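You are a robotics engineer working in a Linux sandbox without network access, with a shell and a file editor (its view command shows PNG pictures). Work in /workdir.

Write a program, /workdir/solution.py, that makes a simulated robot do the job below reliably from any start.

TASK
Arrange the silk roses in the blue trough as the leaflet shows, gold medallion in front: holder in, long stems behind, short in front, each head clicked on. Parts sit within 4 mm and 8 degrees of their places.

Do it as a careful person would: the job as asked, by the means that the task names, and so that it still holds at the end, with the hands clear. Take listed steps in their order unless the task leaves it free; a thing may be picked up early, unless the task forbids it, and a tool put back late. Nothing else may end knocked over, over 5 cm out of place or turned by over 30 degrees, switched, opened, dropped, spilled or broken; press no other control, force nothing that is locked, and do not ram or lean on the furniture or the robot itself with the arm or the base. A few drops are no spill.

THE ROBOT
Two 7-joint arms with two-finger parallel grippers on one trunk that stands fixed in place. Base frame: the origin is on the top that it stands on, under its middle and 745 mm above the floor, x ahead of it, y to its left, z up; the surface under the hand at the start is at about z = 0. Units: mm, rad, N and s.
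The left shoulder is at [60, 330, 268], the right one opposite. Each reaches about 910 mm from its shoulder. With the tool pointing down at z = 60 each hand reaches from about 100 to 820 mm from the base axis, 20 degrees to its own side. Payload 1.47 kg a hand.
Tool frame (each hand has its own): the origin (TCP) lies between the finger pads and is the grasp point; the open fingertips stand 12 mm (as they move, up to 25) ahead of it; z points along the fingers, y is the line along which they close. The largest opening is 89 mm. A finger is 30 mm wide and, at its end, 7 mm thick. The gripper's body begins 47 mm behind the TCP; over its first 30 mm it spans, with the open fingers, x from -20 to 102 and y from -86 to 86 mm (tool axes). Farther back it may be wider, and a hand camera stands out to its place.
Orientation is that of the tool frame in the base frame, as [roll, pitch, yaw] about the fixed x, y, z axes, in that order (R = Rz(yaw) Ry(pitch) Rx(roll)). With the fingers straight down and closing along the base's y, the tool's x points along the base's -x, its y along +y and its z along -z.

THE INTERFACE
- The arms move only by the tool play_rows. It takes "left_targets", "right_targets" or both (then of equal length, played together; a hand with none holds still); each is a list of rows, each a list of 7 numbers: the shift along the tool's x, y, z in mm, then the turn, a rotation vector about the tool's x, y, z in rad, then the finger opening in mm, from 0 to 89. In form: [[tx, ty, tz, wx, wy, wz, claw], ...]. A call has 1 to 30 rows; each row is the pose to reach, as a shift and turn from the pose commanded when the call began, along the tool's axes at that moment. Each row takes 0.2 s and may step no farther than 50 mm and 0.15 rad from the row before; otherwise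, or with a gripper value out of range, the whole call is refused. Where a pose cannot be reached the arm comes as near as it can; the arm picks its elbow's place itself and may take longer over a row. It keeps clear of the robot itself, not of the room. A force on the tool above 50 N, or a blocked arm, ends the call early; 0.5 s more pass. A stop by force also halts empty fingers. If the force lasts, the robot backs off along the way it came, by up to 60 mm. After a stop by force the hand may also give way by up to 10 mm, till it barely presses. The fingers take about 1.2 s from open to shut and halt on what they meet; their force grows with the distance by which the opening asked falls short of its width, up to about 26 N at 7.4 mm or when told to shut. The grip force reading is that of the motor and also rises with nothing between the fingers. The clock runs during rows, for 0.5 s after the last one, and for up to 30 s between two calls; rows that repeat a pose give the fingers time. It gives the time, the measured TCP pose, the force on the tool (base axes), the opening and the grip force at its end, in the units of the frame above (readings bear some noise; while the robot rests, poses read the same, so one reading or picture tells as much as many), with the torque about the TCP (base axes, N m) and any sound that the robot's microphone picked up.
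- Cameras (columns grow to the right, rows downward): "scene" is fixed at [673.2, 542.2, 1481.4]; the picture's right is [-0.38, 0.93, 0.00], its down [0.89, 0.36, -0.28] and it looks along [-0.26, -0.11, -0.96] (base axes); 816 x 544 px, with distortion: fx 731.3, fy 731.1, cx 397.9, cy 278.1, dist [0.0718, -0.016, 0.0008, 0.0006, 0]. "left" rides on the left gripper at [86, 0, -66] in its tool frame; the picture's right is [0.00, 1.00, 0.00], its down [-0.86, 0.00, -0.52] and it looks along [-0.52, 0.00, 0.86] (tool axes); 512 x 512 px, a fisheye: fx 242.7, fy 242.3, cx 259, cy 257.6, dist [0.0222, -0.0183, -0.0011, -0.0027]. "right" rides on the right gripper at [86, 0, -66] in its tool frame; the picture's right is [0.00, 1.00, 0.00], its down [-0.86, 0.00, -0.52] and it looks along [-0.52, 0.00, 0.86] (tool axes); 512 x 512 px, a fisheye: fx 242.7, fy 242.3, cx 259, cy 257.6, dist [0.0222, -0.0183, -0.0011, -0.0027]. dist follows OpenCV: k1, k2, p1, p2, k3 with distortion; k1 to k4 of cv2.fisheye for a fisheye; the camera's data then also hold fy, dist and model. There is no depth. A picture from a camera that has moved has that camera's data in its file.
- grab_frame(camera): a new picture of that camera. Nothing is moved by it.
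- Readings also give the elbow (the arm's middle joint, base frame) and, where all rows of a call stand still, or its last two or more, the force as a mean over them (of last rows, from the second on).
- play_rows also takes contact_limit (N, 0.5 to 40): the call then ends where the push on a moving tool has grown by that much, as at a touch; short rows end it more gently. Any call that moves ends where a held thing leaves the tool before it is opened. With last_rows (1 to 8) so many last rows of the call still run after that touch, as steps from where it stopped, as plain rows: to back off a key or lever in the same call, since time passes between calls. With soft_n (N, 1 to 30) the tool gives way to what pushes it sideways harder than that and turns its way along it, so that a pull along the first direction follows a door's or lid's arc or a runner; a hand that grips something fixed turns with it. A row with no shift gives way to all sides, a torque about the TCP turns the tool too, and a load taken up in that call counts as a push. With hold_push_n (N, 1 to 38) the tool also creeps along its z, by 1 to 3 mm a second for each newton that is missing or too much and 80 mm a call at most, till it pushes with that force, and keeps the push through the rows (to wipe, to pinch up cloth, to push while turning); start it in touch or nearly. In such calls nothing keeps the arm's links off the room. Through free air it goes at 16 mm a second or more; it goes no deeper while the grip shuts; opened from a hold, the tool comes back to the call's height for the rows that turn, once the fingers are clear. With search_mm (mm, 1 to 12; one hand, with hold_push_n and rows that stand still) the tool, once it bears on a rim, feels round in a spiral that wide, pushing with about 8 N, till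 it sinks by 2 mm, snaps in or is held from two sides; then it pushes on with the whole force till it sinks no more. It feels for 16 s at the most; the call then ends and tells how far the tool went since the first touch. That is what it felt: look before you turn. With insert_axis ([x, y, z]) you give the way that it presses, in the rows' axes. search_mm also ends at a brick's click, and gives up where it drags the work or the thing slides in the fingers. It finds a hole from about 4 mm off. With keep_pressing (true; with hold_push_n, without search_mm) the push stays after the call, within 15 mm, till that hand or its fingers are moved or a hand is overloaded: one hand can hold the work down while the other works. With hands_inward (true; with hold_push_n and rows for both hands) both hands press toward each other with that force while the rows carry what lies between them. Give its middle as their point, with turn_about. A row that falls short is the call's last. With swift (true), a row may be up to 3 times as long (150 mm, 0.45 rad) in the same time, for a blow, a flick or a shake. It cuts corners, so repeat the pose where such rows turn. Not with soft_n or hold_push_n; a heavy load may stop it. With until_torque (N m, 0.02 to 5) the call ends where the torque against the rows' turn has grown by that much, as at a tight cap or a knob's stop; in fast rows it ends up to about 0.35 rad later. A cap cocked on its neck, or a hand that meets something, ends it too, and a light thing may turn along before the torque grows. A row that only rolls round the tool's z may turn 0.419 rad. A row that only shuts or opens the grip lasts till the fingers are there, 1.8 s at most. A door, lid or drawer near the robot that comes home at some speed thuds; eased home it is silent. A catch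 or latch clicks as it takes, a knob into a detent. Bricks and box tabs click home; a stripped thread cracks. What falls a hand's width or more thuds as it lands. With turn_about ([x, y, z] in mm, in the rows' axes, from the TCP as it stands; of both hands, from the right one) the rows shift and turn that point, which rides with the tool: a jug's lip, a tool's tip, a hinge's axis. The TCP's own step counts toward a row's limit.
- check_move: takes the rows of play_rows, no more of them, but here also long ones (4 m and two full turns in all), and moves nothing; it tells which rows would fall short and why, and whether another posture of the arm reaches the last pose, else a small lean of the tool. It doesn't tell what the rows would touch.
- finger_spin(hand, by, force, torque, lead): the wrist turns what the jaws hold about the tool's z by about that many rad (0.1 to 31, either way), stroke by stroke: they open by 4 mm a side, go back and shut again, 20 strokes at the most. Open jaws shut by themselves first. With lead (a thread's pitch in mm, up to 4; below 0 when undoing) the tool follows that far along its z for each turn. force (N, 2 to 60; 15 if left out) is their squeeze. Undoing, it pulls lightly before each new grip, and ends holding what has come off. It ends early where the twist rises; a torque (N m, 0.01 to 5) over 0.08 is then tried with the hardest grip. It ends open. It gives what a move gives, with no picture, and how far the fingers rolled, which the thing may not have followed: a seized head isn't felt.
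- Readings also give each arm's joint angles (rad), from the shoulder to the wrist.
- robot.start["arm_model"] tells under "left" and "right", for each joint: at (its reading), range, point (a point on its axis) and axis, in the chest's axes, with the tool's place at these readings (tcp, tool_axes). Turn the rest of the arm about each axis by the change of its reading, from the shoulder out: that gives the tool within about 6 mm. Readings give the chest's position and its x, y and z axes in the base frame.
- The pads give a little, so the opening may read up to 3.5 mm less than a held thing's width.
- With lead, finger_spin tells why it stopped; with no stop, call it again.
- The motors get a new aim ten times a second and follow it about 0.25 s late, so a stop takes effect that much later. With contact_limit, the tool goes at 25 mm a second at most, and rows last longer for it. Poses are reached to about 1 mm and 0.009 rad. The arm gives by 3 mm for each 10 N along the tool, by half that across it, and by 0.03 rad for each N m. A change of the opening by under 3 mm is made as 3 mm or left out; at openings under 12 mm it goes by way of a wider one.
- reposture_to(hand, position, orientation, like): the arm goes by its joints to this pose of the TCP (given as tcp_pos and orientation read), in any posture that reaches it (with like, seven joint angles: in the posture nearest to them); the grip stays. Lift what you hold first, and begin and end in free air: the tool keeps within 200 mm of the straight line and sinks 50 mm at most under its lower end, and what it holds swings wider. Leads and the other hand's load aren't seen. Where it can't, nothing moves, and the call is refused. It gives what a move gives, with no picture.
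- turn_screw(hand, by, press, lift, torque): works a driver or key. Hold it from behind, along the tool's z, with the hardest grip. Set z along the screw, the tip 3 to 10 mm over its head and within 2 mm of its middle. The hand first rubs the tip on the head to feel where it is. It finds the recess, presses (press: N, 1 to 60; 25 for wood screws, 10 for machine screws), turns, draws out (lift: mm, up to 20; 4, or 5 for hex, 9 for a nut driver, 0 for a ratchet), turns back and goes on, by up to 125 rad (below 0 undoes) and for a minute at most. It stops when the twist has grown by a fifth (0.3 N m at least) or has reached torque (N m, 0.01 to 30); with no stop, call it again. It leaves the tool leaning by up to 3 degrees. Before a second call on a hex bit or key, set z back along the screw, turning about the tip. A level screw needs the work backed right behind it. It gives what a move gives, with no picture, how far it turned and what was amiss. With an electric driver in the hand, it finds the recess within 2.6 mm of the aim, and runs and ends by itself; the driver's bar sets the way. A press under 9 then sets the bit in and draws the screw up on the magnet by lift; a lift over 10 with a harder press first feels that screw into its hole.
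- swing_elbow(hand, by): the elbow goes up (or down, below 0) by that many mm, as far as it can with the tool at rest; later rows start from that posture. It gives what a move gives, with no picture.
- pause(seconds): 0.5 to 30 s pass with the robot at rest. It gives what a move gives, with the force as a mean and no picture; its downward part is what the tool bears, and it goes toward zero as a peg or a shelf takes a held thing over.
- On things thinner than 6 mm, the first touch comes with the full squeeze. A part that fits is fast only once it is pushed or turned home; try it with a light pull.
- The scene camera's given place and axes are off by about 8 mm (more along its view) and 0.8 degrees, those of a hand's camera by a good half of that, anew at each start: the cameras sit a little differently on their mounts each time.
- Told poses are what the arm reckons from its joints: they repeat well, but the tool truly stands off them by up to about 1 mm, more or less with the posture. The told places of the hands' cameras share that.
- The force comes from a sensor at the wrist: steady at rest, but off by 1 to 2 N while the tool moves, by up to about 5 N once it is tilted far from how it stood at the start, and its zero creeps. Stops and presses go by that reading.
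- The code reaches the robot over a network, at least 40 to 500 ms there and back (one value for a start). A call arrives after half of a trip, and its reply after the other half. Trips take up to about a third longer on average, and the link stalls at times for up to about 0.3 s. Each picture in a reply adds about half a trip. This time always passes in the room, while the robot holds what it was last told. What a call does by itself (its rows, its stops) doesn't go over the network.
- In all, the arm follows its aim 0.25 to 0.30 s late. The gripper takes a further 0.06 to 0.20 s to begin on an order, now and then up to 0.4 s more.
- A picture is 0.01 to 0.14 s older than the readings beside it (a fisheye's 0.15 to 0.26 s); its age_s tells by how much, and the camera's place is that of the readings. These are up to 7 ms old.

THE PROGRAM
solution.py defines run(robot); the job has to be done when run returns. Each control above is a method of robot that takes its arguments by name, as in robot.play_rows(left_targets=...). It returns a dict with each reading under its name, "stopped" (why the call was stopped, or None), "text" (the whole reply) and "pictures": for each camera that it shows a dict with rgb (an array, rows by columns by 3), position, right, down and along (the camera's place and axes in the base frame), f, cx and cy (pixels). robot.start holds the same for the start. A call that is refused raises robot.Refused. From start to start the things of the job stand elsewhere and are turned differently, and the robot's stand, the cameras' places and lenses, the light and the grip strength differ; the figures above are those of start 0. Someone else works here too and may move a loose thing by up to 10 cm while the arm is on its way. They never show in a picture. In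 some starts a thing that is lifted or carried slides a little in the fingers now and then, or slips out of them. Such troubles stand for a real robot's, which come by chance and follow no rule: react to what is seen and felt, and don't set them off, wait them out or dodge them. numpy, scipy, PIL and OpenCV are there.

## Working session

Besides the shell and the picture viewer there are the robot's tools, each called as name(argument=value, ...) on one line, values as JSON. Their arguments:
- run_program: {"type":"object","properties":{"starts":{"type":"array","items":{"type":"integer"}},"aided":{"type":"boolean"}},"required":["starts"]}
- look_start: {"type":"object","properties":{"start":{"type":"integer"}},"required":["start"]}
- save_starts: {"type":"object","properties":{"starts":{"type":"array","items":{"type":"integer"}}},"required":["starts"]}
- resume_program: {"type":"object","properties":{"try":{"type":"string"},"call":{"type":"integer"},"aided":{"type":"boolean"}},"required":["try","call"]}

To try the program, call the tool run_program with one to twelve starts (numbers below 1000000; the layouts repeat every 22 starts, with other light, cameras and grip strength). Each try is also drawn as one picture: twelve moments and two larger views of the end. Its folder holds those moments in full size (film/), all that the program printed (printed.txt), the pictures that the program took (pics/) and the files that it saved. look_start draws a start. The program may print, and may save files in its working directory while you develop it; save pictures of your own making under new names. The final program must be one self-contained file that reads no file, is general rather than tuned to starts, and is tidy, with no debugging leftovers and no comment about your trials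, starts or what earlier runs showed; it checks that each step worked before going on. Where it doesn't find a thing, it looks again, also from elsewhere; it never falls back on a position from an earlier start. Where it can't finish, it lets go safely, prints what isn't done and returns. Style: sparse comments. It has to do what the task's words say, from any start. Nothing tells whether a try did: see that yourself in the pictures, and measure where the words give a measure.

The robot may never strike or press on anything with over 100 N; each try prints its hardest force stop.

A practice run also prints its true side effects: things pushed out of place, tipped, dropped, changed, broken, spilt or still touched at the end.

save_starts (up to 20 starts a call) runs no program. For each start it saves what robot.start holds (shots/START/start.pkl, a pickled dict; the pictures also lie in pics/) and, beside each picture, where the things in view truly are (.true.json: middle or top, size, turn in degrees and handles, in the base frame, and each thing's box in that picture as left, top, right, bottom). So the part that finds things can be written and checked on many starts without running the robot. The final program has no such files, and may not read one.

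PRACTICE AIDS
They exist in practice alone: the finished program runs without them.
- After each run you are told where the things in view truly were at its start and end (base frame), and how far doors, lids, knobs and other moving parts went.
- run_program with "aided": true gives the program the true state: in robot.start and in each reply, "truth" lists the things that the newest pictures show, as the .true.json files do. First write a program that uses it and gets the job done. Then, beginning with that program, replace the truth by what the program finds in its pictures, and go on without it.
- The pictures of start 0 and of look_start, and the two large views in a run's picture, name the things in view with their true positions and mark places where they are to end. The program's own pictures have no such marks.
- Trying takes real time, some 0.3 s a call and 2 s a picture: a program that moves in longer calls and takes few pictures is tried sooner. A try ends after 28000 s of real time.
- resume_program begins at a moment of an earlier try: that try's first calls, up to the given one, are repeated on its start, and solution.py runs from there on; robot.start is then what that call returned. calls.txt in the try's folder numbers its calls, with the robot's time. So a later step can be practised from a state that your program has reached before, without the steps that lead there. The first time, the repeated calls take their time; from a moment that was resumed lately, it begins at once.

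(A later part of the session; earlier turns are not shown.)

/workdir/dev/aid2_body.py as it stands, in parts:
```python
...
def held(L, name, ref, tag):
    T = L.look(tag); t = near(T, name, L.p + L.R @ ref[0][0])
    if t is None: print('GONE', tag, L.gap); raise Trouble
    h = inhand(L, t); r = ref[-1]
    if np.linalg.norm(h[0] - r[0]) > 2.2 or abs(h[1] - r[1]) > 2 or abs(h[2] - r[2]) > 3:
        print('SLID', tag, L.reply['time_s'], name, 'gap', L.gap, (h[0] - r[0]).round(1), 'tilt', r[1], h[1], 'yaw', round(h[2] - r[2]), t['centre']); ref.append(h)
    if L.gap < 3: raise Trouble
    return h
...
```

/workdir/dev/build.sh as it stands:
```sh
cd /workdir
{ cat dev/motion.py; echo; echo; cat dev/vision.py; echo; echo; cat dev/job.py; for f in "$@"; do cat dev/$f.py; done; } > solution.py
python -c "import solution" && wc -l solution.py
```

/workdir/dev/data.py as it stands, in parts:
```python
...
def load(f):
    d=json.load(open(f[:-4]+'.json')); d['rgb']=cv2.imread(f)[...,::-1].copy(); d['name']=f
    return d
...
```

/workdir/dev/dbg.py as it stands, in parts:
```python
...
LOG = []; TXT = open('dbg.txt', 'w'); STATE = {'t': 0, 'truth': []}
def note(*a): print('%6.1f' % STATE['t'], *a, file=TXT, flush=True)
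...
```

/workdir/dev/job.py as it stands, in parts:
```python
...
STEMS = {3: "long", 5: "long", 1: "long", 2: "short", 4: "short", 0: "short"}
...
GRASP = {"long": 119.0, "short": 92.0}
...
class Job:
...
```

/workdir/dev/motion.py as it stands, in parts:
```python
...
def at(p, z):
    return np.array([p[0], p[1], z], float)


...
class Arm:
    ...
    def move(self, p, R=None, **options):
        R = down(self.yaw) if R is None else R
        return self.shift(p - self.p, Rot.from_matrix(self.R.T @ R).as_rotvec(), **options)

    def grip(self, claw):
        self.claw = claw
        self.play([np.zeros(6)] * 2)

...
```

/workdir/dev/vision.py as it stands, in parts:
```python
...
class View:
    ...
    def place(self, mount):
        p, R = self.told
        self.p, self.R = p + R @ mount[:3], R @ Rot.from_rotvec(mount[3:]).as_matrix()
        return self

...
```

run_program(starts=[20,42,64,319,330,19,4,16], aided=true)

```text
start 20: the program ran to its end; ended at 806 s after 496 calls; force stops 0; side effects: none; picture: runs/040_start20/film.png
truly, at the start (base frame, mm): blue flower trough middle [388.0, 239.0, 47.0], turned 46.0 degrees; green stem holder middle [492.0, 138.0, 43.0], turned 46.0 degrees; long rose stem middle [140.0, 21.0, 73.0], turned 136.0 degrees; long rose stem middle [192.0, 74.0, 73.0], turned 136.0 degrees; long rose stem middle [245.0, 128.0, 73.0], turned 136.0 degrees; short rose stem middle [233.0, -70.0, 56.0], turned 136.0 degrees; short rose stem middle [285.0, -17.0, 56.0], turned 136.0 degrees; short rose stem middle [338.0, 37.0, 56.0], turned 136.0 degrees; white silk rose middle [643.0, 349.0, 42.0], turned 46.0 degrees; red silk rose middle [500.0, 375.0, 42.0], turned 46.0 degrees; white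 silk rose middle [615.0, 492.0, 42.0], turned 46.0 degrees; pink silk rose middle [586.0, 291.0, 42.0], turned 46.0 degrees; yellow silk rose middle [701.0, 408.0, 42.0], turned 46.0 degrees; pink silk rose middle [558.0, 433.0, 42.0], turned 46.0 degrees; rose leaflet middle [334.0, 631.0, 133.0], turned 56.0 degrees; brown work board middle [421.0, 208.0, 16.0], turned 46.0 degrees
truly, at the end (base frame, mm): blue flower trough middle [389.0, 239.0, 47.0], turned 46.0 degrees; green stem holder middle [389.0, 239.0, 70.0], turned 45.0 degrees; long rose stem middle [323.0, 211.0, 108.0], turned 44.0 degrees; long rose stem middle [415.0, 305.0, 108.0], turned 45.0 degrees; long rose stem middle [369.0, 259.0, 108.0], turned 45.0 degrees; short rose stem middle [362.0, 172.0, 91.0], turned 46.0 degrees; short rose stem middle [455.0, 266.0, 91.0], turned 45.0 degrees; short rose stem middle [408.0, 220.0, 91.0], turned 44.0 degrees; white silk rose middle [323.0, 211.0, 185.0], turned 45.0 degrees; red silk rose middle [369.0, 259.0, 185.0], turned 45.0 degrees; white silk rose middle [415.0, 305.0, 185.0], turned 45.0 degrees; pink silk rose middle [362.0, 172.0, 150.0], turned 45.0 degrees; yellow silk rose middle [408.0, 220.0, 150.0], turned 45.0 degrees; pink silk rose middle [455.0, 266.0, 150.0], turned 45.0 degrees; brown work board middle [421.0, 208.0, 16.0], turned 46.0 degrees; rose leaflet middle [334.0, 631.0, 133.0], turned 56.0 degrees

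start 42: the program ran to its end; ended at 1142 s after 601 calls; force stops 0; side effects: none; picture: runs/040_start42/film.png
truly, at the start (base frame, mm): blue flower trough middle [388.0, 239.0, 47.0], turned 46.0 degrees; green stem holder middle [492.0, 138.0, 43.0], turned 46.0 degrees; long rose stem middle [140.0, 21.0, 73.0], turned 136.0 degrees; long rose stem middle [192.0, 74.0, 73.0], turned 136.0 degrees; long rose stem middle [245.0, 128.0, 73.0], turned 136.0 degrees; short rose stem middle [233.0, -70.0, 56.0], turned 136.0 degrees; short rose stem middle [285.0, -17.0, 56.0], turned 136.0 degrees; short rose stem middle [338.0, 37.0, 56.0], turned 136.0 degrees; white silk rose middle [643.0, 349.0, 42.0], turned 46.0 degrees; red silk rose middle [500.0, 375.0, 42.0], turned 46.0 degrees; white silk rose middle [615.0, 492.0, 42.0], turned 46.0 degrees; pink silk rose middle [586.0, 291.0, 42.0], turned 46.0 degrees; yellow silk rose middle [701.0, 408.0, 42.0], turned 46.0 degrees; pink silk rose middle [558.0, 433.0, 42.0], turned 46.0 degrees; rose leaflet middle [334.0, 631.0, 133.0], turned 56.0 degrees; brown work board middle [421.0, 208.0, 16.0], turned 46.0 degrees
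truly, at the end (base frame, mm): blue flower trough middle [388.0, 239.0, 47.0], turned 46.0 degrees; green stem holder middle [388.0, 239.0, 70.0], turned 45.0 degrees; long rose stem middle [322.0, 212.0, 108.0], turned 49.0 degrees; long rose stem middle [415.0, 306.0, 108.0], turned 45.0 degrees; long rose stem middle [369.0, 258.0, 108.0], turned 46.0 degrees; short rose stem middle [361.0, 173.0, 91.0], turned 44.0 degrees; short rose stem middle [454.0, 266.0, 91.0], turned 45.0 degrees; short rose stem middle [408.0, 218.0, 91.0], turned 44.0 degrees; white silk rose middle [322.0, 212.0, 185.0], turned 33.0 degrees; red silk rose middle [369.0, 258.0, 185.0], turned 36.0 degrees; white silk rose middle [415.0, 306.0, 185.0], turned 38.0 degrees; pink silk rose middle [361.0, 173.0, 150.0], turned 48.0 degrees; yellow silk rose middle [408.0, 218.0, 150.0], turned 35.0 degrees; pink silk rose middle [454.0, 266.0, 150.0], turned 45.0 degrees; brown work board middle [421.0, 208.0, 16.0], turned 46.0 degrees; rose leaflet middle [334.0, 631.0, 133.0], turned 56.0 degrees
short stem: the arm met something on its way
letting go: it slipped out of the fingers (short)
short stem: the hand touched something

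start 64: the program ran to its end; ended at 841 s after 542 calls; force stops 0; side effects: none; picture: runs/040_start64/film.png
truly, at the start (base frame, mm): blue flower trough middle [388.0, 239.0, 47.0], turned 46.0 degrees; green stem holder middle [492.0, 138.0, 43.0], turned 46.0 degrees; long rose stem middle [140.0, 21.0, 73.0], turned 136.0 degrees; long rose stem middle [192.0, 74.0, 73.0], turned 136.0 degrees; long rose stem middle [245.0, 128.0, 73.0], turned 136.0 degrees; short rose stem middle [233.0, -70.0, 56.0], turned 136.0 degrees; short rose stem middle [285.0, -16.0, 56.0], turned 136.0 degrees; short rose stem middle [338.0, 37.0, 56.0], turned 136.0 degrees; white silk rose middle [643.0, 349.0, 42.0], turned 46.0 degrees; red silk rose middle [500.0, 375.0, 42.0], turned 46.0 degrees; white silk rose middle [615.0, 492.0, 42.0], turned 46.0 degrees; pink silk rose middle [586.0, 291.0, 42.0], turned 46.0 degrees; yellow silk rose middle [701.0, 408.0, 42.0], turned 46.0 degrees; pink silk rose middle [558.0, 433.0, 42.0], turned 46.0 degrees; rose leaflet middle [334.0, 631.0, 133.0], turned 56.0 degrees; brown work board middle [421.0, 208.0, 16.0], turned 46.0 degrees
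truly, at the end (base frame, mm): blue flower trough middle [388.0, 239.0, 47.0], turned 46.0 degrees; green stem holder middle [388.0, 239.0, 70.0], turned 45.0 degrees; long rose stem middle [321.0, 213.0, 108.0], turned 46.0 degrees; long rose stem middle [416.0, 306.0, 108.0], turned 45.0 degrees; long rose stem middle [368.0, 260.0, 108.0], turned 45.0 degrees; short rose stem middle [361.0, 173.0, 91.0], turned 45.0 degrees; short rose stem middle [455.0, 266.0, 91.0], turned 45.0 degrees; short rose stem middle [407.0, 220.0, 91.0], turned 45.0 degrees; white silk rose middle [321.0, 213.0, 185.0], turned 36.0 degrees; red silk rose middle [368.0, 260.0, 185.0], turned 44.0 degrees; white silk rose middle [416.0, 306.0, 185.0], turned 44.0 degrees; pink silk rose middle [361.0, 173.0, 150.0], turned 38.0 degrees; yellow silk rose middle [407.0, 220.0, 150.0], turned 44.0 degrees; pink silk rose middle [455.0, 266.0, 150.0], turned 44.0 degrees; brown work board middle [421.0, 208.0, 16.0], turned 46.0 degrees
holder: the hand touched something

start 319: the program ran to its end; ended at 812 s after 497 calls; force stops 0; side effects: none; picture: runs/040_start319/film.png
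truly, at the start (base frame, mm): blue flower trough middle [263.0, 199.0, 47.0], turned -61.0 degrees; green stem holder middle [418.0, 238.0, 43.0], turned 91.0 degrees; long rose stem middle [254.0, -95.0, 73.0], turned -179.0 degrees; long rose stem middle [253.0, -20.0, 73.0], turned -179.0 degrees; long rose stem middle [252.0, 55.0, 73.0], turned -179.0 degrees; short rose stem middle [384.0, -92.0, 56.0], turned -179.0 degrees; short rose stem middle [383.0, -17.0, 56.0], turned -179.0 degrees; short rose stem middle [382.0, 58.0, 56.0], turned -179.0 degrees; white silk rose middle [373.0, 495.0, 42.0], turned 91.0 degrees; red silk rose middle [255.0, 410.0, 42.0], turned 91.0 degrees; white silk rose middle [252.0, 574.0, 42.0], turned 91.0 degrees; pink silk rose middle [375.0, 413.0, 42.0], turned 91.0 degrees; yellow silk rose middle [372.0, 577.0, 42.0], turned 91.0 degrees; pink silk rose middle [253.0, 492.0, 42.0], turned 91.0 degrees; rose leaflet middle [15.0, 646.0, 133.0], turned 93.0 degrees; brown work board middle [318.0, 237.0, 16.0], turned 91.0 degrees
truly, at the end (base frame, mm): blue flower trough middle [263.0, 199.0, 47.0], turned -61.0 degrees; green stem holder middle [261.0, 197.0, 70.0], turned 119.0 degrees; long rose stem middle [254.0, 269.0, 108.0], turned -63.0 degrees; long rose stem middle [317.0, 152.0, 108.0], turned -61.0 degrees; long rose stem middle [286.0, 210.0, 108.0], turned -61.0 degrees; short rose stem middle [206.0, 242.0, 91.0], turned -62.0 degrees; short rose stem middle [269.0, 126.0, 91.0], turned -62.0 degrees; short rose stem middle [236.0, 184.0, 91.0], turned -61.0 degrees; white silk rose middle [254.0, 269.0, 185.0], turned -64.0 degrees; red silk rose middle [286.0, 210.0, 185.0], turned -63.0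 degrees; white silk rose middle [317.0, 152.0, 185.0], turned -63.0 degrees; pink silk rose middle [206.0, 242.0, 150.0], turned 118.0 degrees; yellow silk rose middle [236.0, 184.0, 150.0], turned 118.0 degrees; pink silk rose middle [269.0, 126.0, 150.0], turned 118.0 degrees; brown work board middle [318.0, 237.0, 16.0], turned 91.0 degrees

start 330: the program ran to its end; ended at 792 s after 457 calls; force stops 0; side effects: none; picture: runs/040_start330/film.png
truly, at the start (base frame, mm): blue flower trough middle [279.0, 357.0, 47.0], turned 123.0 degrees; green stem holder middle [439.0, 349.0, 43.0], turned 93.0 degrees; long rose stem middle [286.0, 11.0, 73.0], turned -177.0 degrees; long rose stem middle [282.0, 86.0, 73.0], turned -177.0 degrees; long rose stem middle [279.0, 161.0, 73.0], turned -177.0 degrees; short rose stem middle [416.0, 18.0, 56.0], turned -177.0 degrees; short rose stem middle [412.0, 93.0, 56.0], turned -177.0 degrees; short rose stem middle [408.0, 167.0, 56.0], turned -177.0 degrees; white silk rose middle [386.0, 604.0, 42.0], turned 93.0 degrees; red silk rose middle [270.0, 516.0, 42.0], turned 93.0 degrees; white silk rose middle [262.0, 680.0, 42.0], turned 93.0 degrees; pink silk rose middle [390.0, 522.0, 42.0], turned 93.0 degrees; yellow silk rose middle [382.0, 686.0, 42.0], turned 93.0 degrees; pink silk rose middle [266.0, 598.0, 42.0], turned 93.0 degrees; brown work board middle [339.0, 344.0, 16.0], turned 93.0 degrees
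truly, at the end (base frame, mm): blue flower trough middle [279.0, 357.0, 47.0], turned 123.0 degrees; green stem holder middle [279.0, 358.0, 70.0], turned 123.0 degrees; long rose stem middle [291.0, 286.0, 108.0], turned 120.0 degrees; long rose stem middle [219.0, 397.0, 108.0], turned 122.0 degrees; long rose stem middle [256.0, 343.0, 108.0], turned 123.0 degrees; short rose stem middle [338.0, 318.0, 91.0], turned 124.0 degrees; short rose stem middle [265.0, 428.0, 91.0], turned 124.0 degrees; short rose stem middle [301.0, 373.0, 91.0], turned 124.0 degrees; white silk rose middle [291.0, 286.0, 185.0], turned 124.0 degrees; red silk rose middle [256.0, 343.0, 185.0], turned 125.0 degrees; white silk rose middle [219.0, 397.0, 185.0], turned 124.0 degrees; pink silk rose middle [338.0, 318.0, 150.0], turned 125.0 degrees; yellow silk rose middle [301.0, 373.0, 150.0], turned 125.0 degrees; pink silk rose middle [265.0, 428.0, 150.0], turned 135.0 degrees; brown work board middle [339.0, 344.0, 16.0], turned 93.0 degrees; rose leaflet middle [-14.0, 673.0, 133.0], turned 87.0 degrees

start 19: the program ran to its end; ended at 958 s after 554 calls; force stops 0; side effects: none; picture: runs/040_start19/film.png
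truly, at the start (base frame, mm): blue flower trough middle [349.0, 191.0, 47.0], turned 87.0 degrees; green stem holder middle [494.0, 183.0, 43.0], turned 87.0 degrees; long rose stem middle [307.0, -137.0, 73.0], turned 177.0 degrees; long rose stem middle [311.0, -63.0, 73.0], turned 177.0 degrees; long rose stem middle [315.0, 12.0, 73.0], turned 177.0 degrees; short rose stem middle [437.0, -144.0, 56.0], turned 177.0 degrees; short rose stem middle [441.0, -69.0, 56.0], turned 177.0 degrees; short rose stem middle [445.0, 6.0, 56.0], turned 177.0 degrees; white silk rose middle [467.0, 442.0, 42.0], turned 87.0 degrees; red silk rose middle [343.0, 366.0, 42.0], turned 87.0 degrees; white silk rose middle [352.0, 530.0, 42.0], turned 87.0 degrees; pink silk rose middle [463.0, 360.0, 42.0], turned 87.0 degrees; yellow silk rose middle [472.0, 524.0, 42.0], turned 87.0 degrees; pink silk rose middle [348.0, 448.0, 42.0], turned 87.0 degrees
truly, at the end (base frame, mm): blue flower trough middle [349.0, 191.0, 47.0], turned 87.0 degrees; green stem holder middle [350.0, 192.0, 70.0], turned 87.0 degrees; long rose stem middle [319.0, 128.0, 108.0], turned 88.0 degrees; long rose stem middle [326.0, 259.0, 108.0], turned 88.0 degrees; long rose stem middle [323.0, 194.0, 108.0], turned 88.0 degrees; short rose stem middle [375.0, 125.0, 91.0], turned -92.0 degrees; short rose stem middle [381.0, 257.0, 91.0], turned 87.0 degrees; short rose stem middle [379.0, 190.0, 91.0], turned 87.0 degrees; white silk rose middle [319.0, 128.0, 185.0], turned 78.0 degrees; red silk rose middle [323.0, 194.0, 185.0], turned 77.0 degrees; white silk rose middle [326.0, 259.0, 185.0], turned 86.0 degrees; pink silk rose middle [375.0, 125.0, 150.0], turned 77.0 degrees; yellow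 silk rose middle [379.0, 190.0, 150.0], turned 78.0 degrees; pink silk rose middle [381.0, 257.0, 150.0], turned 85.0 degrees; brown work board middle [394.0, 188.0, 16.0], turned 87.0 degrees
short stem: the arm met something on its way
letting go: it slipped out of the fingers (short)

start 4: the program ran to its end; ended at 797 s after 535 calls; force stops 0; side effects: none; picture: runs/040_start4/film.png
truly, at the start (base frame, mm): blue flower trough middle [257.0, 279.0, 47.0], turned 91.0 degrees; green stem holder middle [402.0, 281.0, 43.0], turned 91.0 degrees; long rose stem middle [236.0, -51.0, 73.0], turned -179.0 degrees; long rose stem middle [235.0, 24.0, 73.0], turned -179.0 degrees; long rose stem middle [234.0, 99.0, 73.0], turned -179.0 degrees; short rose stem middle [366.0, -50.0, 56.0], turned -179.0 degrees; short rose stem middle [365.0, 25.0, 56.0], turned -179.0 degrees; short rose stem middle [364.0, 100.0, 56.0], turned -179.0 degrees; white silk rose middle [360.0, 537.0, 42.0], turned 91.0 degrees; red silk rose middle [240.0, 454.0, 42.0], turned 91.0 degrees; white silk rose middle [239.0, 618.0, 42.0], turned 91.0 degrees; pink silk rose middle [360.0, 455.0, 42.0], turned 91.0 degrees; yellow silk rose middle [359.0, 619.0, 42.0], turned 91.0 degrees; pink silk rose middle [240.0, 536.0, 42.0], turned 91.0 degrees; brown work board middle [302.0, 280.0, 16.0], turned 91.0 degrees
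truly, at the end (base frame, mm): blue flower trough middle [257.0, 279.0, 47.0], turned 91.0 degrees; green stem holder middle [259.0, 279.0, 70.0], turned 91.0 degrees; long rose stem middle [233.0, 213.0, 108.0], turned 90.0 degrees; long rose stem middle [231.0, 345.0, 108.0], turned 90.0 degrees; long rose stem middle [232.0, 279.0, 108.0], turned 91.0 degrees; short rose stem middle [289.0, 214.0, 91.0], turned 93.0 degrees; short rose stem middle [286.0, 346.0, 91.0], turned 91.0 degrees; short rose stem middle [288.0, 280.0, 91.0], turned 90.0 degrees; white silk rose middle [233.0, 213.0, 185.0], turned 90.0 degrees; red silk rose middle [232.0, 279.0, 185.0], turned 91.0 degrees; white silk rose middle [231.0, 345.0, 185.0], turned 91.0 degrees; pink silk rose middle [289.0, 214.0, 150.0], turned 103.0 degrees; yellow silk rose middle [288.0, 280.0, 150.0], turned 91.0 degrees; pink silk rose middle [286.0, 346.0, 150.0], turned 91.0 degrees; brown work board middle [302.0, 280.0, 16.0], turned 91.0 degrees

start 16: the program ran to its end; ended at 1048 s after 501 calls; force stops 0; side effects: none; picture: runs/040_start16/film.png
truly, at the start (base frame, mm): blue flower trough middle [299.0, 312.0, 47.0], turned 90.0 degrees; green stem holder middle [444.0, 312.0, 43.0], turned 90.0 degrees; long rose stem middle [276.0, -18.0, 73.0], turned -180.0 degrees; long rose stem middle [276.0, 57.0, 73.0], turned -180.0 degrees; long rose stem middle [275.0, 132.0, 73.0], turned -180.0 degrees; short rose stem middle [471.0, -80.0, 11.0], turned 58.0 degrees; short rose stem middle [406.0, 57.0, 56.0], turned -180.0 degrees; short rose stem middle [405.0, 132.0, 56.0], turned -180.0 degrees; white silk rose middle [403.0, 569.0, 42.0], turned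 90.0 degrees; red silk rose middle [284.0, 487.0, 42.0], turned 90.0 degrees; white silk rose middle [283.0, 651.0, 42.0], turned 90.0 degrees; pink silk rose middle [404.0, 487.0, 42.0], turned 90.0 degrees; yellow silk rose middle [403.0, 651.0, 42.0], turned 90.0 degrees; pink silk rose middle [283.0, 569.0, 42.0], turned 90.0 degrees; rose leaflet middle [22.0, 658.0, 133.0], turned 97.0 degrees
truly, at the end (base frame, mm): blue flower trough middle [300.0, 312.0, 47.0], turned 90.0 degrees; green stem holder middle [299.0, 313.0, 70.0], turned 90.0 degrees; long rose stem middle [271.0, 247.0, 108.0], turned 90.0 degrees; long rose stem middle [271.0, 378.0, 108.0], turned 90.0 degrees; long rose stem middle [272.0, 312.0, 108.0], turned 90.0 degrees; short rose stem middle [327.0, 247.0, 91.0], turned -92.0 degrees; short rose stem middle [328.0, 379.0, 91.0], turned 90.0 degrees; short rose stem middle [328.0, 313.0, 91.0], turned 92.0 degrees; white silk rose middle [271.0, 247.0, 185.0], turned 90.0 degrees; red silk rose middle [272.0, 312.0, 185.0], turned 90.0 degrees; white silk rose middle [271.0, 378.0, 185.0], turned 91.0 degrees; pink silk rose middle [327.0, 247.0, 150.0], turned 89.0 degrees; yellow silk rose middle [328.0, 313.0, 150.0], turned 78.0 degrees; pink silk rose middle [328.0, 379.0, 150.0], turned 89.0 degrees; brown work board middle [345.0, 312.0, 16.0], turned 90.0 degrees
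```

```bash
cd /workdir; python dev/final.py 040_start{20,42,64,319,330,19,4,16}; grep -h spot_board runs/040_*/dbg.txt | grep -v look; grep -i "slip" runs/0[23]*/printed.txt runs/040*/printed.txt | cut -c1-150; ls -d runs/0[2-4]*_start* | wc -l
```

```text
040_start20 holder 0.0 | 0.0 1.3 0.6 1.2 1.0 1.0 | 0.0 1.3 0.6 1.2 1.0 1.0
040_start42 holder 0.0 | 1.0 1.6 1.2 1.6 1.3 1.0 | 1.0/y-13 1.6 1.2/y-10 1.6/y-11 1.3/y-8 1.0
040_start64 holder 0.0 | 2.3 1.6 1.6 1.2 2.3 1.4 | 2.3/y-10 1.6/y-8 1.6 1.2 2.3 1.4
040_start319 holder 2.8 | 2.0 1.3 3.0 2.9 3.8 2.3 | 2.0 1.3 3.0 2.9 3.8 2.3
040_start330 holder 1.0 | 0.6 1.2 1.3 1.7 0.6 1.6 | 0.6 1.2 1.3 1.7 0.6 1.6/y12
040_start19 holder 1.4 | 2.0 2.0 2.5 2.1 1.6 1.7 | 2.0/y-9 2.0/y-10 2.5/y-10 2.1/y-9 1.6 1.7
040_start4 holder 2.0 | 2.9 2.9 3.0 3.0 3.2 2.2 | 2.9 2.9/y12 3.0 3.0 3.2 2.2
040_start16 holder 1.4 | 1.4 1.4 0.0 1.0 1.0 1.0 | 1.4 1.4 0.0 1.0/y-12 1.0 1.0
  18.5 spot_board [339.9 313.9   0. ] 90.2 [([344.0, 312.0, 16.0], 90.0)]
  11.5 spot_board [387.8 186.    0. ] 88.2 [([394.0, 188.0, 16.0], 87.0)]
  16.8 spot_board [412.1 201.9   0. ] 46.1 [([421.0, 208.0, 16.0], 46.0)]
  16.9 spot_board [316.  234.1   0. ] 92.2 [([318.0, 237.0, 16.0], 91.0)]
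  17.8 spot_board [340. 338.   0.] 92.2 [([339.0, 344.0, 16.0], 93.0)]
  16.7 spot_board [308. 282.   0.] 90.2 [([302.0, 280.0, 16.0], 91.0)]
  17.6 spot_board [411.8 210.3   0. ] 46.1 [([421.0, 208.0, 16.0], 46.0)]
  15.6 spot_board [420.1 210.1   0. ] 46.1 [([421.0, 208.0, 16.0], 46.0)]
runs/023_start36/printed.txt:holder: it slipped out of the fingers (holder)
runs/027_start126/printed.txt:short stem: it slipped out of the fingers (short)
runs/027_start148/printed.txt:letting go: it slipped out of the fingers (short)
runs/028_start124/printed.txt:letting go: it slipped out of the fingers (long)
runs/036_start323/printed.txt:letting go: it slipped out of the fingers (long)
runs/036_start323/printed.txt:short stem: it slipped out of the fingers (short)
runs/040_start19/printed.txt:letting go: it slipped out of the fingers (short)
runs/040_start42/printed.txt:letting go: it slipped out of the fingers (short)
87
```

```bash
cd /workdir; for s in 42 64 19; do echo == $s; grep -B7 -A4 "TROUBLE" runs/040_start$s/dbg.txt | cut -c1-260; done
```

```text
== 42
 474.5 look 60 pick_stem<plant [231.8 -69.8 230.5] -3.14 23.5
 474.5 study short [231.94 -70.16   9.  ] yaw 136.4 share 0.94 err [-1.06 -0.16 -0.5 ] yaw 0.4 tilt 0.0/0
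 480.8 look 61 pick_stem<plant [231.6 -70.7 144.1] 2.73 23.5
 480.8 study short [231.97 -70.02   9.46] yaw 136.0 share 0.94 err [-1.03 -0.02 -0.04] yaw -0.0 tilt 0.0/0
 486.4 take short [ 0.64  0.   92.44] gap 8.1
 489.9 lift [-0.4  0.4 -0.4]
 491.8   X [283.7 -21.3 265.9] [2.3 2.4 1.4] ['heard: thud', 'stopped (left hand): the held thing left the tool; the commanded pose is now the measured one']
 491.8 TROUBLE the arm met something on its way
 493.0 TROUBLE it slipped out of the fingers (short)
 496.7 look 62 survey<take_stock [183.  -42.2 275.1] 2.38 88.8
 499.1 look 63 survey<take_stock [277.3  56.4 275.1] 2.38 88.8
 501.0 look 64 survey<take_stock [372.2 154.4 275.3] 2.38 88.8
 503.0 look 65 survey<take_stock [466.5 252.1 275.2] 2.38 88.8
--
 527.9 look 68 track<approach [301.9 111.  225. ] 0.79 88.8
 527.9   fit refit_trough trough [387.86 239.65   0.  ] d [0.23 0.62 0.  ] dyaw 0.1 share 0.99 err [-0.14  0.65 -0.  ] yaw -0.5 tilt 0.0/0
 527.9 spot_hole [360.   172.78  80.  ]
 538.9 look 69 pick_lying<stand_up [284.3  -4.6 110.5] 1.96 20.4
 549.9 look 70 pick_lying<stand_up [284.8  -4.4 110.4] -0.44 20.4
 549.9   fit best_fit short [257.34 -33.56  58.09] d [ 0.26 -0.2   0.81] dyaw -0.5 share 0.97 err [-1.04 -1.43  2.85] yaw -0.2 tilt 118.6/119
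 563.6   X [308.8  18.   62.7] [-0.4  0.2  1. ] ["stopped in row 4 (left hand): the force on the tool changed by as much as was asked; the commanded pose now lies on the row's line, as far along as the tool got"]
 563.6 TROUBLE the hand touched something
 571.4 look 71 survey<take_stock [212.3 -69.1 275.2] 2.37 88.8
 573.4 look 72 survey<take_stock [290.7  12.8 275.4] 2.37 88.8
 575.3 look 73 survey<take_stock [369.5  94.6 275.2] 2.38 88.8
 577.8 look 74 survey<take_stock [446.9 175.1 275. ] 2.38 88.8
== 64
 100.5 look 22 find_front<prepare [431.6 194.9 214.7] -0.78 88.9
 100.5 prepare [  0.86  -0.63  -7.86  -8.5  -11.65   5.44] trough [386.41 239.75   0.  ] 45.3
 107.5 look 23 track<approach [343.8 197.  214.8] 0.79 88.9
 107.5   fit refit_trough trough [386.91 239.35   0.  ] d [ 0.51 -0.4   0.  ] dyaw -0.0 share 0.98 err [-1.09  0.35 -0.  ] yaw -0.8 tilt 0.0/0
 107.5   fit refit_trough trough [386.91 239.35   0.  ] d [ 0.51 -0.4   0.  ] dyaw -0.0 share 0.98 err [-1.09  0.35 -0.  ] yaw -0.8 tilt 0.0/0
 113.1 look 24 pick_holder<put_holder [490.4 137.6 149.4] 0.79 88.9
 116.8   X [490.9 137.8 101.2] [-0.1  0.5  0.7] ["stopped in row 4 (left hand): the force on the tool changed by as much as was asked; the commanded pose now lies on the row's line, as far along as the tool got"]
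 116.8 TROUBLE the hand touched something
 122.6 look 25 track<approach [344.9 196.8 214.5] 0.79 88.9
 122.6   fit refit_trough trough [386.81 238.58   0.  ] d [-0.1  -0.76  0.  ] dyaw 0.4 share 0.98 err [-1.19 -0.42 -0.  ] yaw -0.3 tilt 0.0/0
 122.6   fit refit_trough trough [386.81 238.58   0.  ] d [-0.1  -0.76  0.  ] dyaw 0.4 share 0.98 err [-1.19 -0.42 -0.  ] yaw -0.3 tilt 0.0/0
 128.2 look 26 pick_holder<put_holder [490.9 138.3 150.5] 0.79 88.9
== 19
 416.5 look 58 pick_stem<plant [ 435.9 -144.1  230. ] -2.38 23.6
 416.5 study short [ 436.47 -144.29    9.  ] yaw 177.2 share 0.96 err [-0.53 -0.29 -0.5 ] yaw 0.2 tilt 0.0/0
 422.2 look 59 pick_stem<plant [ 436.2 -143.9  143.7] -2.83 23.6
 422.2 study short [ 436.43 -144.3    10.61] yaw 177.0 share 0.95 err [-0.57 -0.3   1.11] yaw 0.0 tilt 0.0/0
 427.1 take short [ 0.17 -0.   91.39] gap 8.1
 430.5 lift [-0.5 -0.4 -0.6]
 433.0   X [493.8  23.7 303.1] [1.1 1.8 0.6] ['heard: thud', 'stopped (left hand): the held thing left the tool; the commanded pose is now the measured one']
 433.0 TROUBLE the arm met something on its way
 433.0 TROUBLE it slipped out of the fingers (short)
 437.6 look 60 survey<take_stock [ 387.1 -154.6  275.1] 3.11 88.7
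 452.4 look 61 survey<take_stock [391.2 -18.4 274.4] 3.11 88.7
 454.1 look 62 survey<take_stock [395.6 117.8 274.8] 3.11 88.7
 456.1 look 63 survey<take_stock [400.  253.1 274.7] 3.11 88.7
```

```bash
cd /workdir; cat dev/hold.py; python dev/hold.py 040_start319 040_start4 040_start19 040_start64; grep -E "prepare|refit" runs/040_start319/dbg.txt | grep -v look | cut -c1-150
```

```text
import sys,json,numpy as np
for run in sys.argv[1:]:
    L=json.load(open(f'runs/{run}/log.json')); last=None; out=[]
    for l in L:
        h=[t for t in l['truth'] if 'holder' in t['name']]; tr=[t for t in l['truth'] if 'trough' in t['name']]
        if h and tr and h[0]['centre'][2]==70:
            d=np.array(h[0]['centre'][:2])-tr[0]['centre'][:2]
            if last is None or np.abs(d-last).max()>0.5: out.append('%s%d:%d,%d'%(l['tag'][:5],len(l['placed']),*d)); last=d
    print(run,*out)
040_start319 track0:0,0 check2:-1,-1 crown7:1,0 crown8:0,-1 crown9:1,0 crown10:0,0 crown11:-2,-2
040_start4 track0:1,1 check1:0,1 check1:-1,0 check2:-1,1 check4:0,0 crown7:1,0 crown8:2,0 crown9:1,0 crown11:2,0
040_start19 track0:0,1 check1:-1,1 check3:0,1 check4:0,0 check5:0,-2 check6:0,1 crown10:-1,1 crown11:1,1
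040_start64 track0:-1,2 check1:0,2 check2:-1,2 check3:0,2 check3:-1,2 check5:-1,1 check6:-2,1 crown12:0,0
  68.4   fit refit_trough trough [262.34 198.66   0.  ] d [-1.04  0.65  0.  ] dyaw 0.3 share 0.98 err [-0.66 -0.34  0.  ] yaw -0.4 tilt 0.0/0
  72.8   fit refit_trough trough [263.21 198.6    0.  ] d [ 0.87 -0.06  0.  ] dyaw -0.1 share 0.98 err [ 0.21 -0.4   0.  ] yaw -0.4 tilt 0.0/0
  72.8   fit refit_trough trough [263.21 198.6    0.  ] d [ 0.87 -0.06  0.  ] dyaw -0.1 share 0.98 err [ 0.21 -0.4   0.  ] yaw -0.4 tilt 0.0/0
  77.5 prepare [-1.98  0.7   1.87  0.54  5.35  5.69] trough [263.21 198.6    0.  ] -61.4
  82.2   fit refit_trough trough [262.81 197.84   0.  ] d [-0.4  -0.76  0.  ] dyaw -0.1 share 0.98 err [-0.19 -1.16  0.  ] yaw -0.5 tilt 0.0/0
  82.2   fit refit_trough trough [262.81 197.84   0.  ] d [-0.4  -0.76  0.  ] dyaw -0.1 share 0.98 err [-0.19 -1.16  0.  ] yaw -0.5 tilt 0.0/0
  98.6   fit refit_trough trough [262.9  198.43   0.  ] d [0.1  0.59 0.  ] dyaw -1.0 share 0.98 err [-0.1  -0.57  0.  ] yaw -1.5 tilt 0.0/0
 118.1   fit refit_trough trough [262.57 198.16   0.  ] d [-0.24  0.32  0.  ] dyaw -0.1 share 0.99 err [-0.43 -0.84  0.  ] yaw -0.6 tilt 0.0/0
 189.0   fit refit_trough trough [262.68 198.05   0.  ] d [-0.13  0.21  0.  ] dyaw -0.1 share 0.99 err [-0.32 -0.95 -0.  ] yaw -0.6 tilt 0.0/0
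 235.9   fit refit_trough trough [262.73 198.38   0.  ] d [-0.08  0.54  0.  ] dyaw -0.1 share 0.98 err [-0.27 -0.62  0.  ] yaw -0.5 tilt 0.0/0
 286.6   fit refit_trough trough [261.53 199.57   0.  ] d [-1.28  1.73  0.  ] dyaw -0.2 share 0.98 err [-1.47  0.57  0.  ] yaw -0.6 tilt 0.0/0
 345.8   fit refit_trough trough [262.03 198.62   0.  ] d [-0.78  0.78  0.  ] dyaw -0.0 share 0.99 err [-0.97 -0.38 -0.  ] yaw -0.5 tilt 0.0/0
 398.3   fit refit_trough trough [262.33 198.22   0.  ] d [-0.48  0.38  0.  ] dyaw 0.1 share 0.99 err [-0.67 -0.78 -0.  ] yaw -0.3 tilt 0.0/0
 452.9   fit refit_trough trough [262.1  198.83   0.  ] d [-0.71  0.99  0.  ] dyaw -0.2 share 0.99 err [-0.9  -0.17  0.  ] yaw -0.7 tilt 0.0/0
 555.5   fit refit_trough trough [262.16 199.32   0.  ] d [-0.64  1.48  0.  ] dyaw -0.2 share 0.99 err [-0.84  0.32  0.  ] yaw -0.7 tilt 0.0/0
 596.7   fit refit_trough trough [263.13 198.22   0.  ] d [0.32 0.37 0.  ] dyaw -0.1 share 0.98 err [ 0.13 -0.78 -0.  ] yaw -0.6 tilt 0.0/0
 634.8   fit refit_trough trough [263.49 198.09   0.  ] d [0.68 0.25 0.  ] dyaw -0.1 share 0.98 err [ 0.49 -0.91  0.  ] yaw -0.6 tilt 0.0/0
 678.5   fit refit_trough trough [262.33 198.37   0.  ] d [-0.48  0.53  0.  ] dyaw -0.1 share 0.97 err [-0.67 -0.63  0.  ] yaw -0.5 tilt 0.0/0
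 724.0   fit refit_trough trough [262.27 198.56   0.  ] d [-0.54  0.71  0.  ] dyaw -0.1 share 0.99 err [-0.73 -0.44  0.  ] yaw -0.5 tilt 0.0/0
 788.4   fit refit_trough trough [262.46 198.41   0.  ] d [-0.35  0.57  0.  ] dyaw -0.0 share 0.99 err [-0.54 -0.59  0.  ] yaw -0.5 tilt 0.0/0
```

```bash
cd /workdir; cat > dev/x6.py <<'E'
import json,glob,numpy as np
out=[]
for f in sorted(glob.glob('runs/03[3-7]*/log.json')+glob.glob('runs/040*/log.json')):
    L=json.load(open(f))
    for a,b in zip(L,L[1:]):
        if a['tag'].startswith('pick_head') and b['held'] and b['truth']:
            h=lambda l:min([t for t in l['truth'] if 'silk' in t['name']],key=lambda t:np.linalg.norm(np.array(t['centre'])-l['p']))
            r=lambda l:round((h(l)['yaw']-np.degrees(l['yaw'])+45)%90-45)
            out.append((r(a),r(b),round(b['gap'],1)))
import collections
for k in sorted(set(o[0] for o in out)): print(k,sorted(o[1:] for o in out if o[0]==k))
E
python dev/x6.py
```

```text
-4 [(-4, 48.4), (-4, 48.4), (-3, 48.4), (-3, 48.4), (-3, 48.4), (-3, 48.4)]
-3 [(-17, 47.2), (-16, 46.8), (-16, 47.2), (-16, 47.2), (-14, 46.8), (-14, 47.2), (-4, 48.4), (-4, 48.5), (-4, 48.5), (-3, 48.4), (-3, 48.4), (-3, 48.5), (-3, 48.5), (-3, 48.5), (-3, 48.5), (-3, 48.5), (-3, 48.5), (-3, 48.5)]
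-2 [(-2, 48.3), (-2, 48.4), (-2, 48.4), (-2, 48.4), (-2, 48.4), (-2, 48.4), (-1, 48.3), (-1, 48.4), (-1, 48.4), (-1, 48.4)]
-1 [(-10, 47.7), (-10, 47.7), (-9, 48.0), (-8, 48.0), (-2, 48.3), (-2, 48.3), (-2, 48.3), (-2, 48.3), (-2, 48.3), (-2, 48.3), (-2, 48.5), (-1, 48.3), (-1, 48.3), (-1, 48.3), (-1, 48.3), (-1, 48.5), (-1, 48.5), (-1, 48.5), (-1, 48.5), (-1, 48.5), (0, 48.4)]
0 [(-12, 47.6), (-10, 47.6), (-10, 47.6), (-8, 48.1), (-7, 47.9), (-7, 48.1), (-1, 48.3), (-1, 48.3), (-1, 48.3), (-1, 48.3), (-1, 48.4), (-1, 48.4), (-1, 48.5), (-1, 48.5), (-1, 48.5), (-1, 48.5), (-1, 48.5), (0, 48.3), (0, 48.3), (0, 48.4), (0, 48.4), (0, 48.4), (0, 48.4), (0, 48.4), (0, 48.4), (0, 48.4), (0, 48.4), (0, 48.5), (0, 48.5), (0, 48.5), (0, 48.5), (0, 48.5), (0, 48.5), (0, 48.5), (0, 48.5), (0, 48.5), (0, 48.5), (0, 48.5), (0, 48.5), (1, 48.3), (12, 47.7)]
1 [(0, 48.3), (0, 48.4), (1, 48.3), (1, 48.3), (1, 48.3), (1, 48.3), (1, 48.3), (1, 48.3), (1, 48.3), (1, 48.3), (1, 48.3), (1, 48.3), (1, 48.3), (1, 48.3), (1, 48.4), (1, 48.4), (1, 48.4), (1, 48.4), (1, 48.5), (1, 48.5), (1, 48.5), (1, 48.5), (1, 48.5), (1, 48.5), (2, 48.3), (2, 48.3), (2, 48.3), (11, 47.6), (12, 47.6)]
2 [(2, 48.4), (2, 48.4), (2, 48.4), (2, 48.4), (2, 48.4), (2, 48.5), (2, 48.5), (2, 48.5), (2, 48.5), (2, 48.5), (2, 48.5), (2, 48.5), (2, 48.5), (2, 48.5), (2, 48.5), (3, 48.5), (11, 47.5), (11, 47.7), (11, 47.7), (12, 47.5), (13, 47.2), (14, 46.7), (14, 46.9), (14, 47.1)]
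3 [(3, 48.4), (3, 48.4), (3, 48.4), (4, 48.4), (4, 48.4), (4, 48.4)]
40 [(43, 47.3)]
```

```bash
cd /workdir; for r in 023_start36 027_start126 027_start148 028_start124; do echo == $r; cat runs/$r/printed.txt | head; grep -E "take |lift |left the tool|slipped" runs/$r/dbg.txt | grep -B2 -A1 -E "left the tool|slipped" | cut -c1-200; python dev/final.py $r; done; grep -n -i -B3 -A1 "left the tool" runs/036_start323/calls.txt | cut -c1-250
```

```text
== 023_start36
holder: it slipped out of the fingers (holder)
holder: the holder doesn't go into the trough
holder: the holder doesn't go into the trough
holder: the holder doesn't go into the trough
not done: holder
not done: stems and heads
  73.5 take holder [-0.32 -0.   28.2 ] gap 9.9
  75.6   X [456.6 331.  103. ] [0.1 0.  0. ] ['stopped in row 1 (left hand): the held thing left the tool; the commanded pose is now the measured one']
  78.7 TROUBLE it slipped out of the fingers (holder)
 104.7 take holder [ 0.54 -0.   27.9 ] gap 9.9
023_start36 holder 147.0 | -- -- -- -- -- -- | -- -- -- -- -- --
== 027_start126
short stem: the stem doesn't go into its hole
short stem: the stem doesn't go into its hole
short stem: it slipped out of the fingers (short)
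1641.3 take short [-81.87  -0.    27.5 ] gap 8.2
1722.4 take short [-76.89  -0.    55.52] gap 8.2
1725.8   X [445.6 321.3 148.4] [ 1.   0.3 -1.6] ['stopped in row 4 (left hand): the held thing left the tool; the commanded pose is now the measured one']
1727.9 TROUBLE it slipped out of the fingers (short)
1798.1 take short [-82.2    0.    27.93] gap 8.2
027_start126 holder 2.0 | 2.0 3.2 2.2 3.2 3.2 3.0 | 2.0 3.2 2.2 3.2 3.0 3.0
== 027_start148
short stem: the stem doesn't go into its hole
short stem: the stem doesn't go into its hole
letting go: the arm met something on its way
letting go: it slipped out of the fingers (short)
short stem: none is seen
short stem: none is seen
not done: short stem
not done: pink head
 903.5 take short [-82.43  -0.    26.6 ] gap 8.2
 977.7 take short [-76.81  -0.    55.56] gap 8.2
1313.7   X [658.8 406.9 468.5] [ 1.2 -1.  -2. ] ['heard: thud, thud', 'stopped (left hand): the held thing left the tool; the commanded pose is now the measured one']
1313.7 TROUBLE it slipped out of the fingers (short)
1379.3 take yellow [-0.09 -0.    5.3 ] gap 48.4
027_start148 holder 1.4 | 2.2 -- 2.2 1.0 2.2 1.4 | 2.2 -- 2.2 0.0/y9 2.2 1.4
== 028_start124
long stem: the arm met something on its way
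letting go: it slipped out of the fingers (long)
long stem: the fingers don't get down beside the stem
long stem: the fingers don't get down beside the stem
long stem: the fingers don't get down beside the stem
not done: long stem
pink head: the head doesn't click on
pink head: the head isn't where it was
pink head: the head isn't where it was
pink head: the head isn't where it was
 169.2 take long [ -0.26  -0.   118.87] gap 8.0
 238.6 take long [-94.34   0.    19.49] gap 8.0
 243.3   X [298.8 -37.4 284.2] [-0.1  0.6 -0.3] ['heard: thud', 'stopped (left hand): the held thing left the tool; the commanded pose is now the measured one']
 244.2 TROUBLE it slipped out of the fingers (long)
 469.0 take short [-0.35  0.   91.68] gap 8.0
028_start124 holder 2.8 | -- 3.0/y11 2.3/y11 2.8/y-11 0.3/t3 2.6 | -- -- -- -- 3.8/t3 --
```

```bash
cd /workdir; cat dev/tmp.py; cat > dev/drop.py <<'E'

_put_stem = Job.put_stem
def put_stem_(s, hole):
    if not hasattr(s, 'rng'):
        s.rng = np.random.default_rng(int(abs(s.robot.start['left_tcp_pos'][0] * 1000 + s.robot.start['right_tcp_pos'][1] * 10)))
        s.drops = list(s.rng.choice(list(STEMS), 3, replace=False))
    if hole in s.drops:
        s.drops.remove(hole)
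        f = s.rng.uniform(0, 1); z = s.arm.p[2]
        goal = at(s.place(hole), 200 + GRASP[s.held.kind])
        s.arm.move(s.arm.p + f * (goal - s.arm.p))
        note('DROP', hole, s.held.kind, 'f %.2f' % f, s.arm.p)
        s.arm.grip(13); s.arm.grip(0)
    return _put_stem(s, hole)
Job.put_stem = put_stem_
Job.crown = lambda s, hole: None
Job.straighten = lambda s: None
_ts = Job.take_stock
def ts(s):
    _ts(s)
    note('TRUE', [(t['name'][:5], t['centre'], t['tilt']) for l in LOG[-6:] for t in l['truth'] if 'stem' in t['name'] and 'holder' not in t['name'] and (t['tilt'] > 5)][-2:])
Job.take_stock = ts
E
sh dev/build.sh dbg drop
```

```text
_st = Job.straighten
def straighten(s):
    arm = s.arm; s.rise(); arm.grip(0)
    for hole, d in ((2, [3, -5, 0]), (5, [-6, 0, 0]), (0, [0, 6, 0])):
        top = s.heads[hole].on(s.trough).p + 35.5 * UP
        s.ease(at(top, CRUISE), step=20); s.ease(top + 8 * UP)
        arm.shift(-14 * UP, step=1, contact_limit=1.5)
        arm.shift(at(s.trough.R @ d, -1), step=1.5); s.rise(gently=10)
    note('TIPPED'); _st(s)
Job.straighten = straighten
1329 solution.py
```

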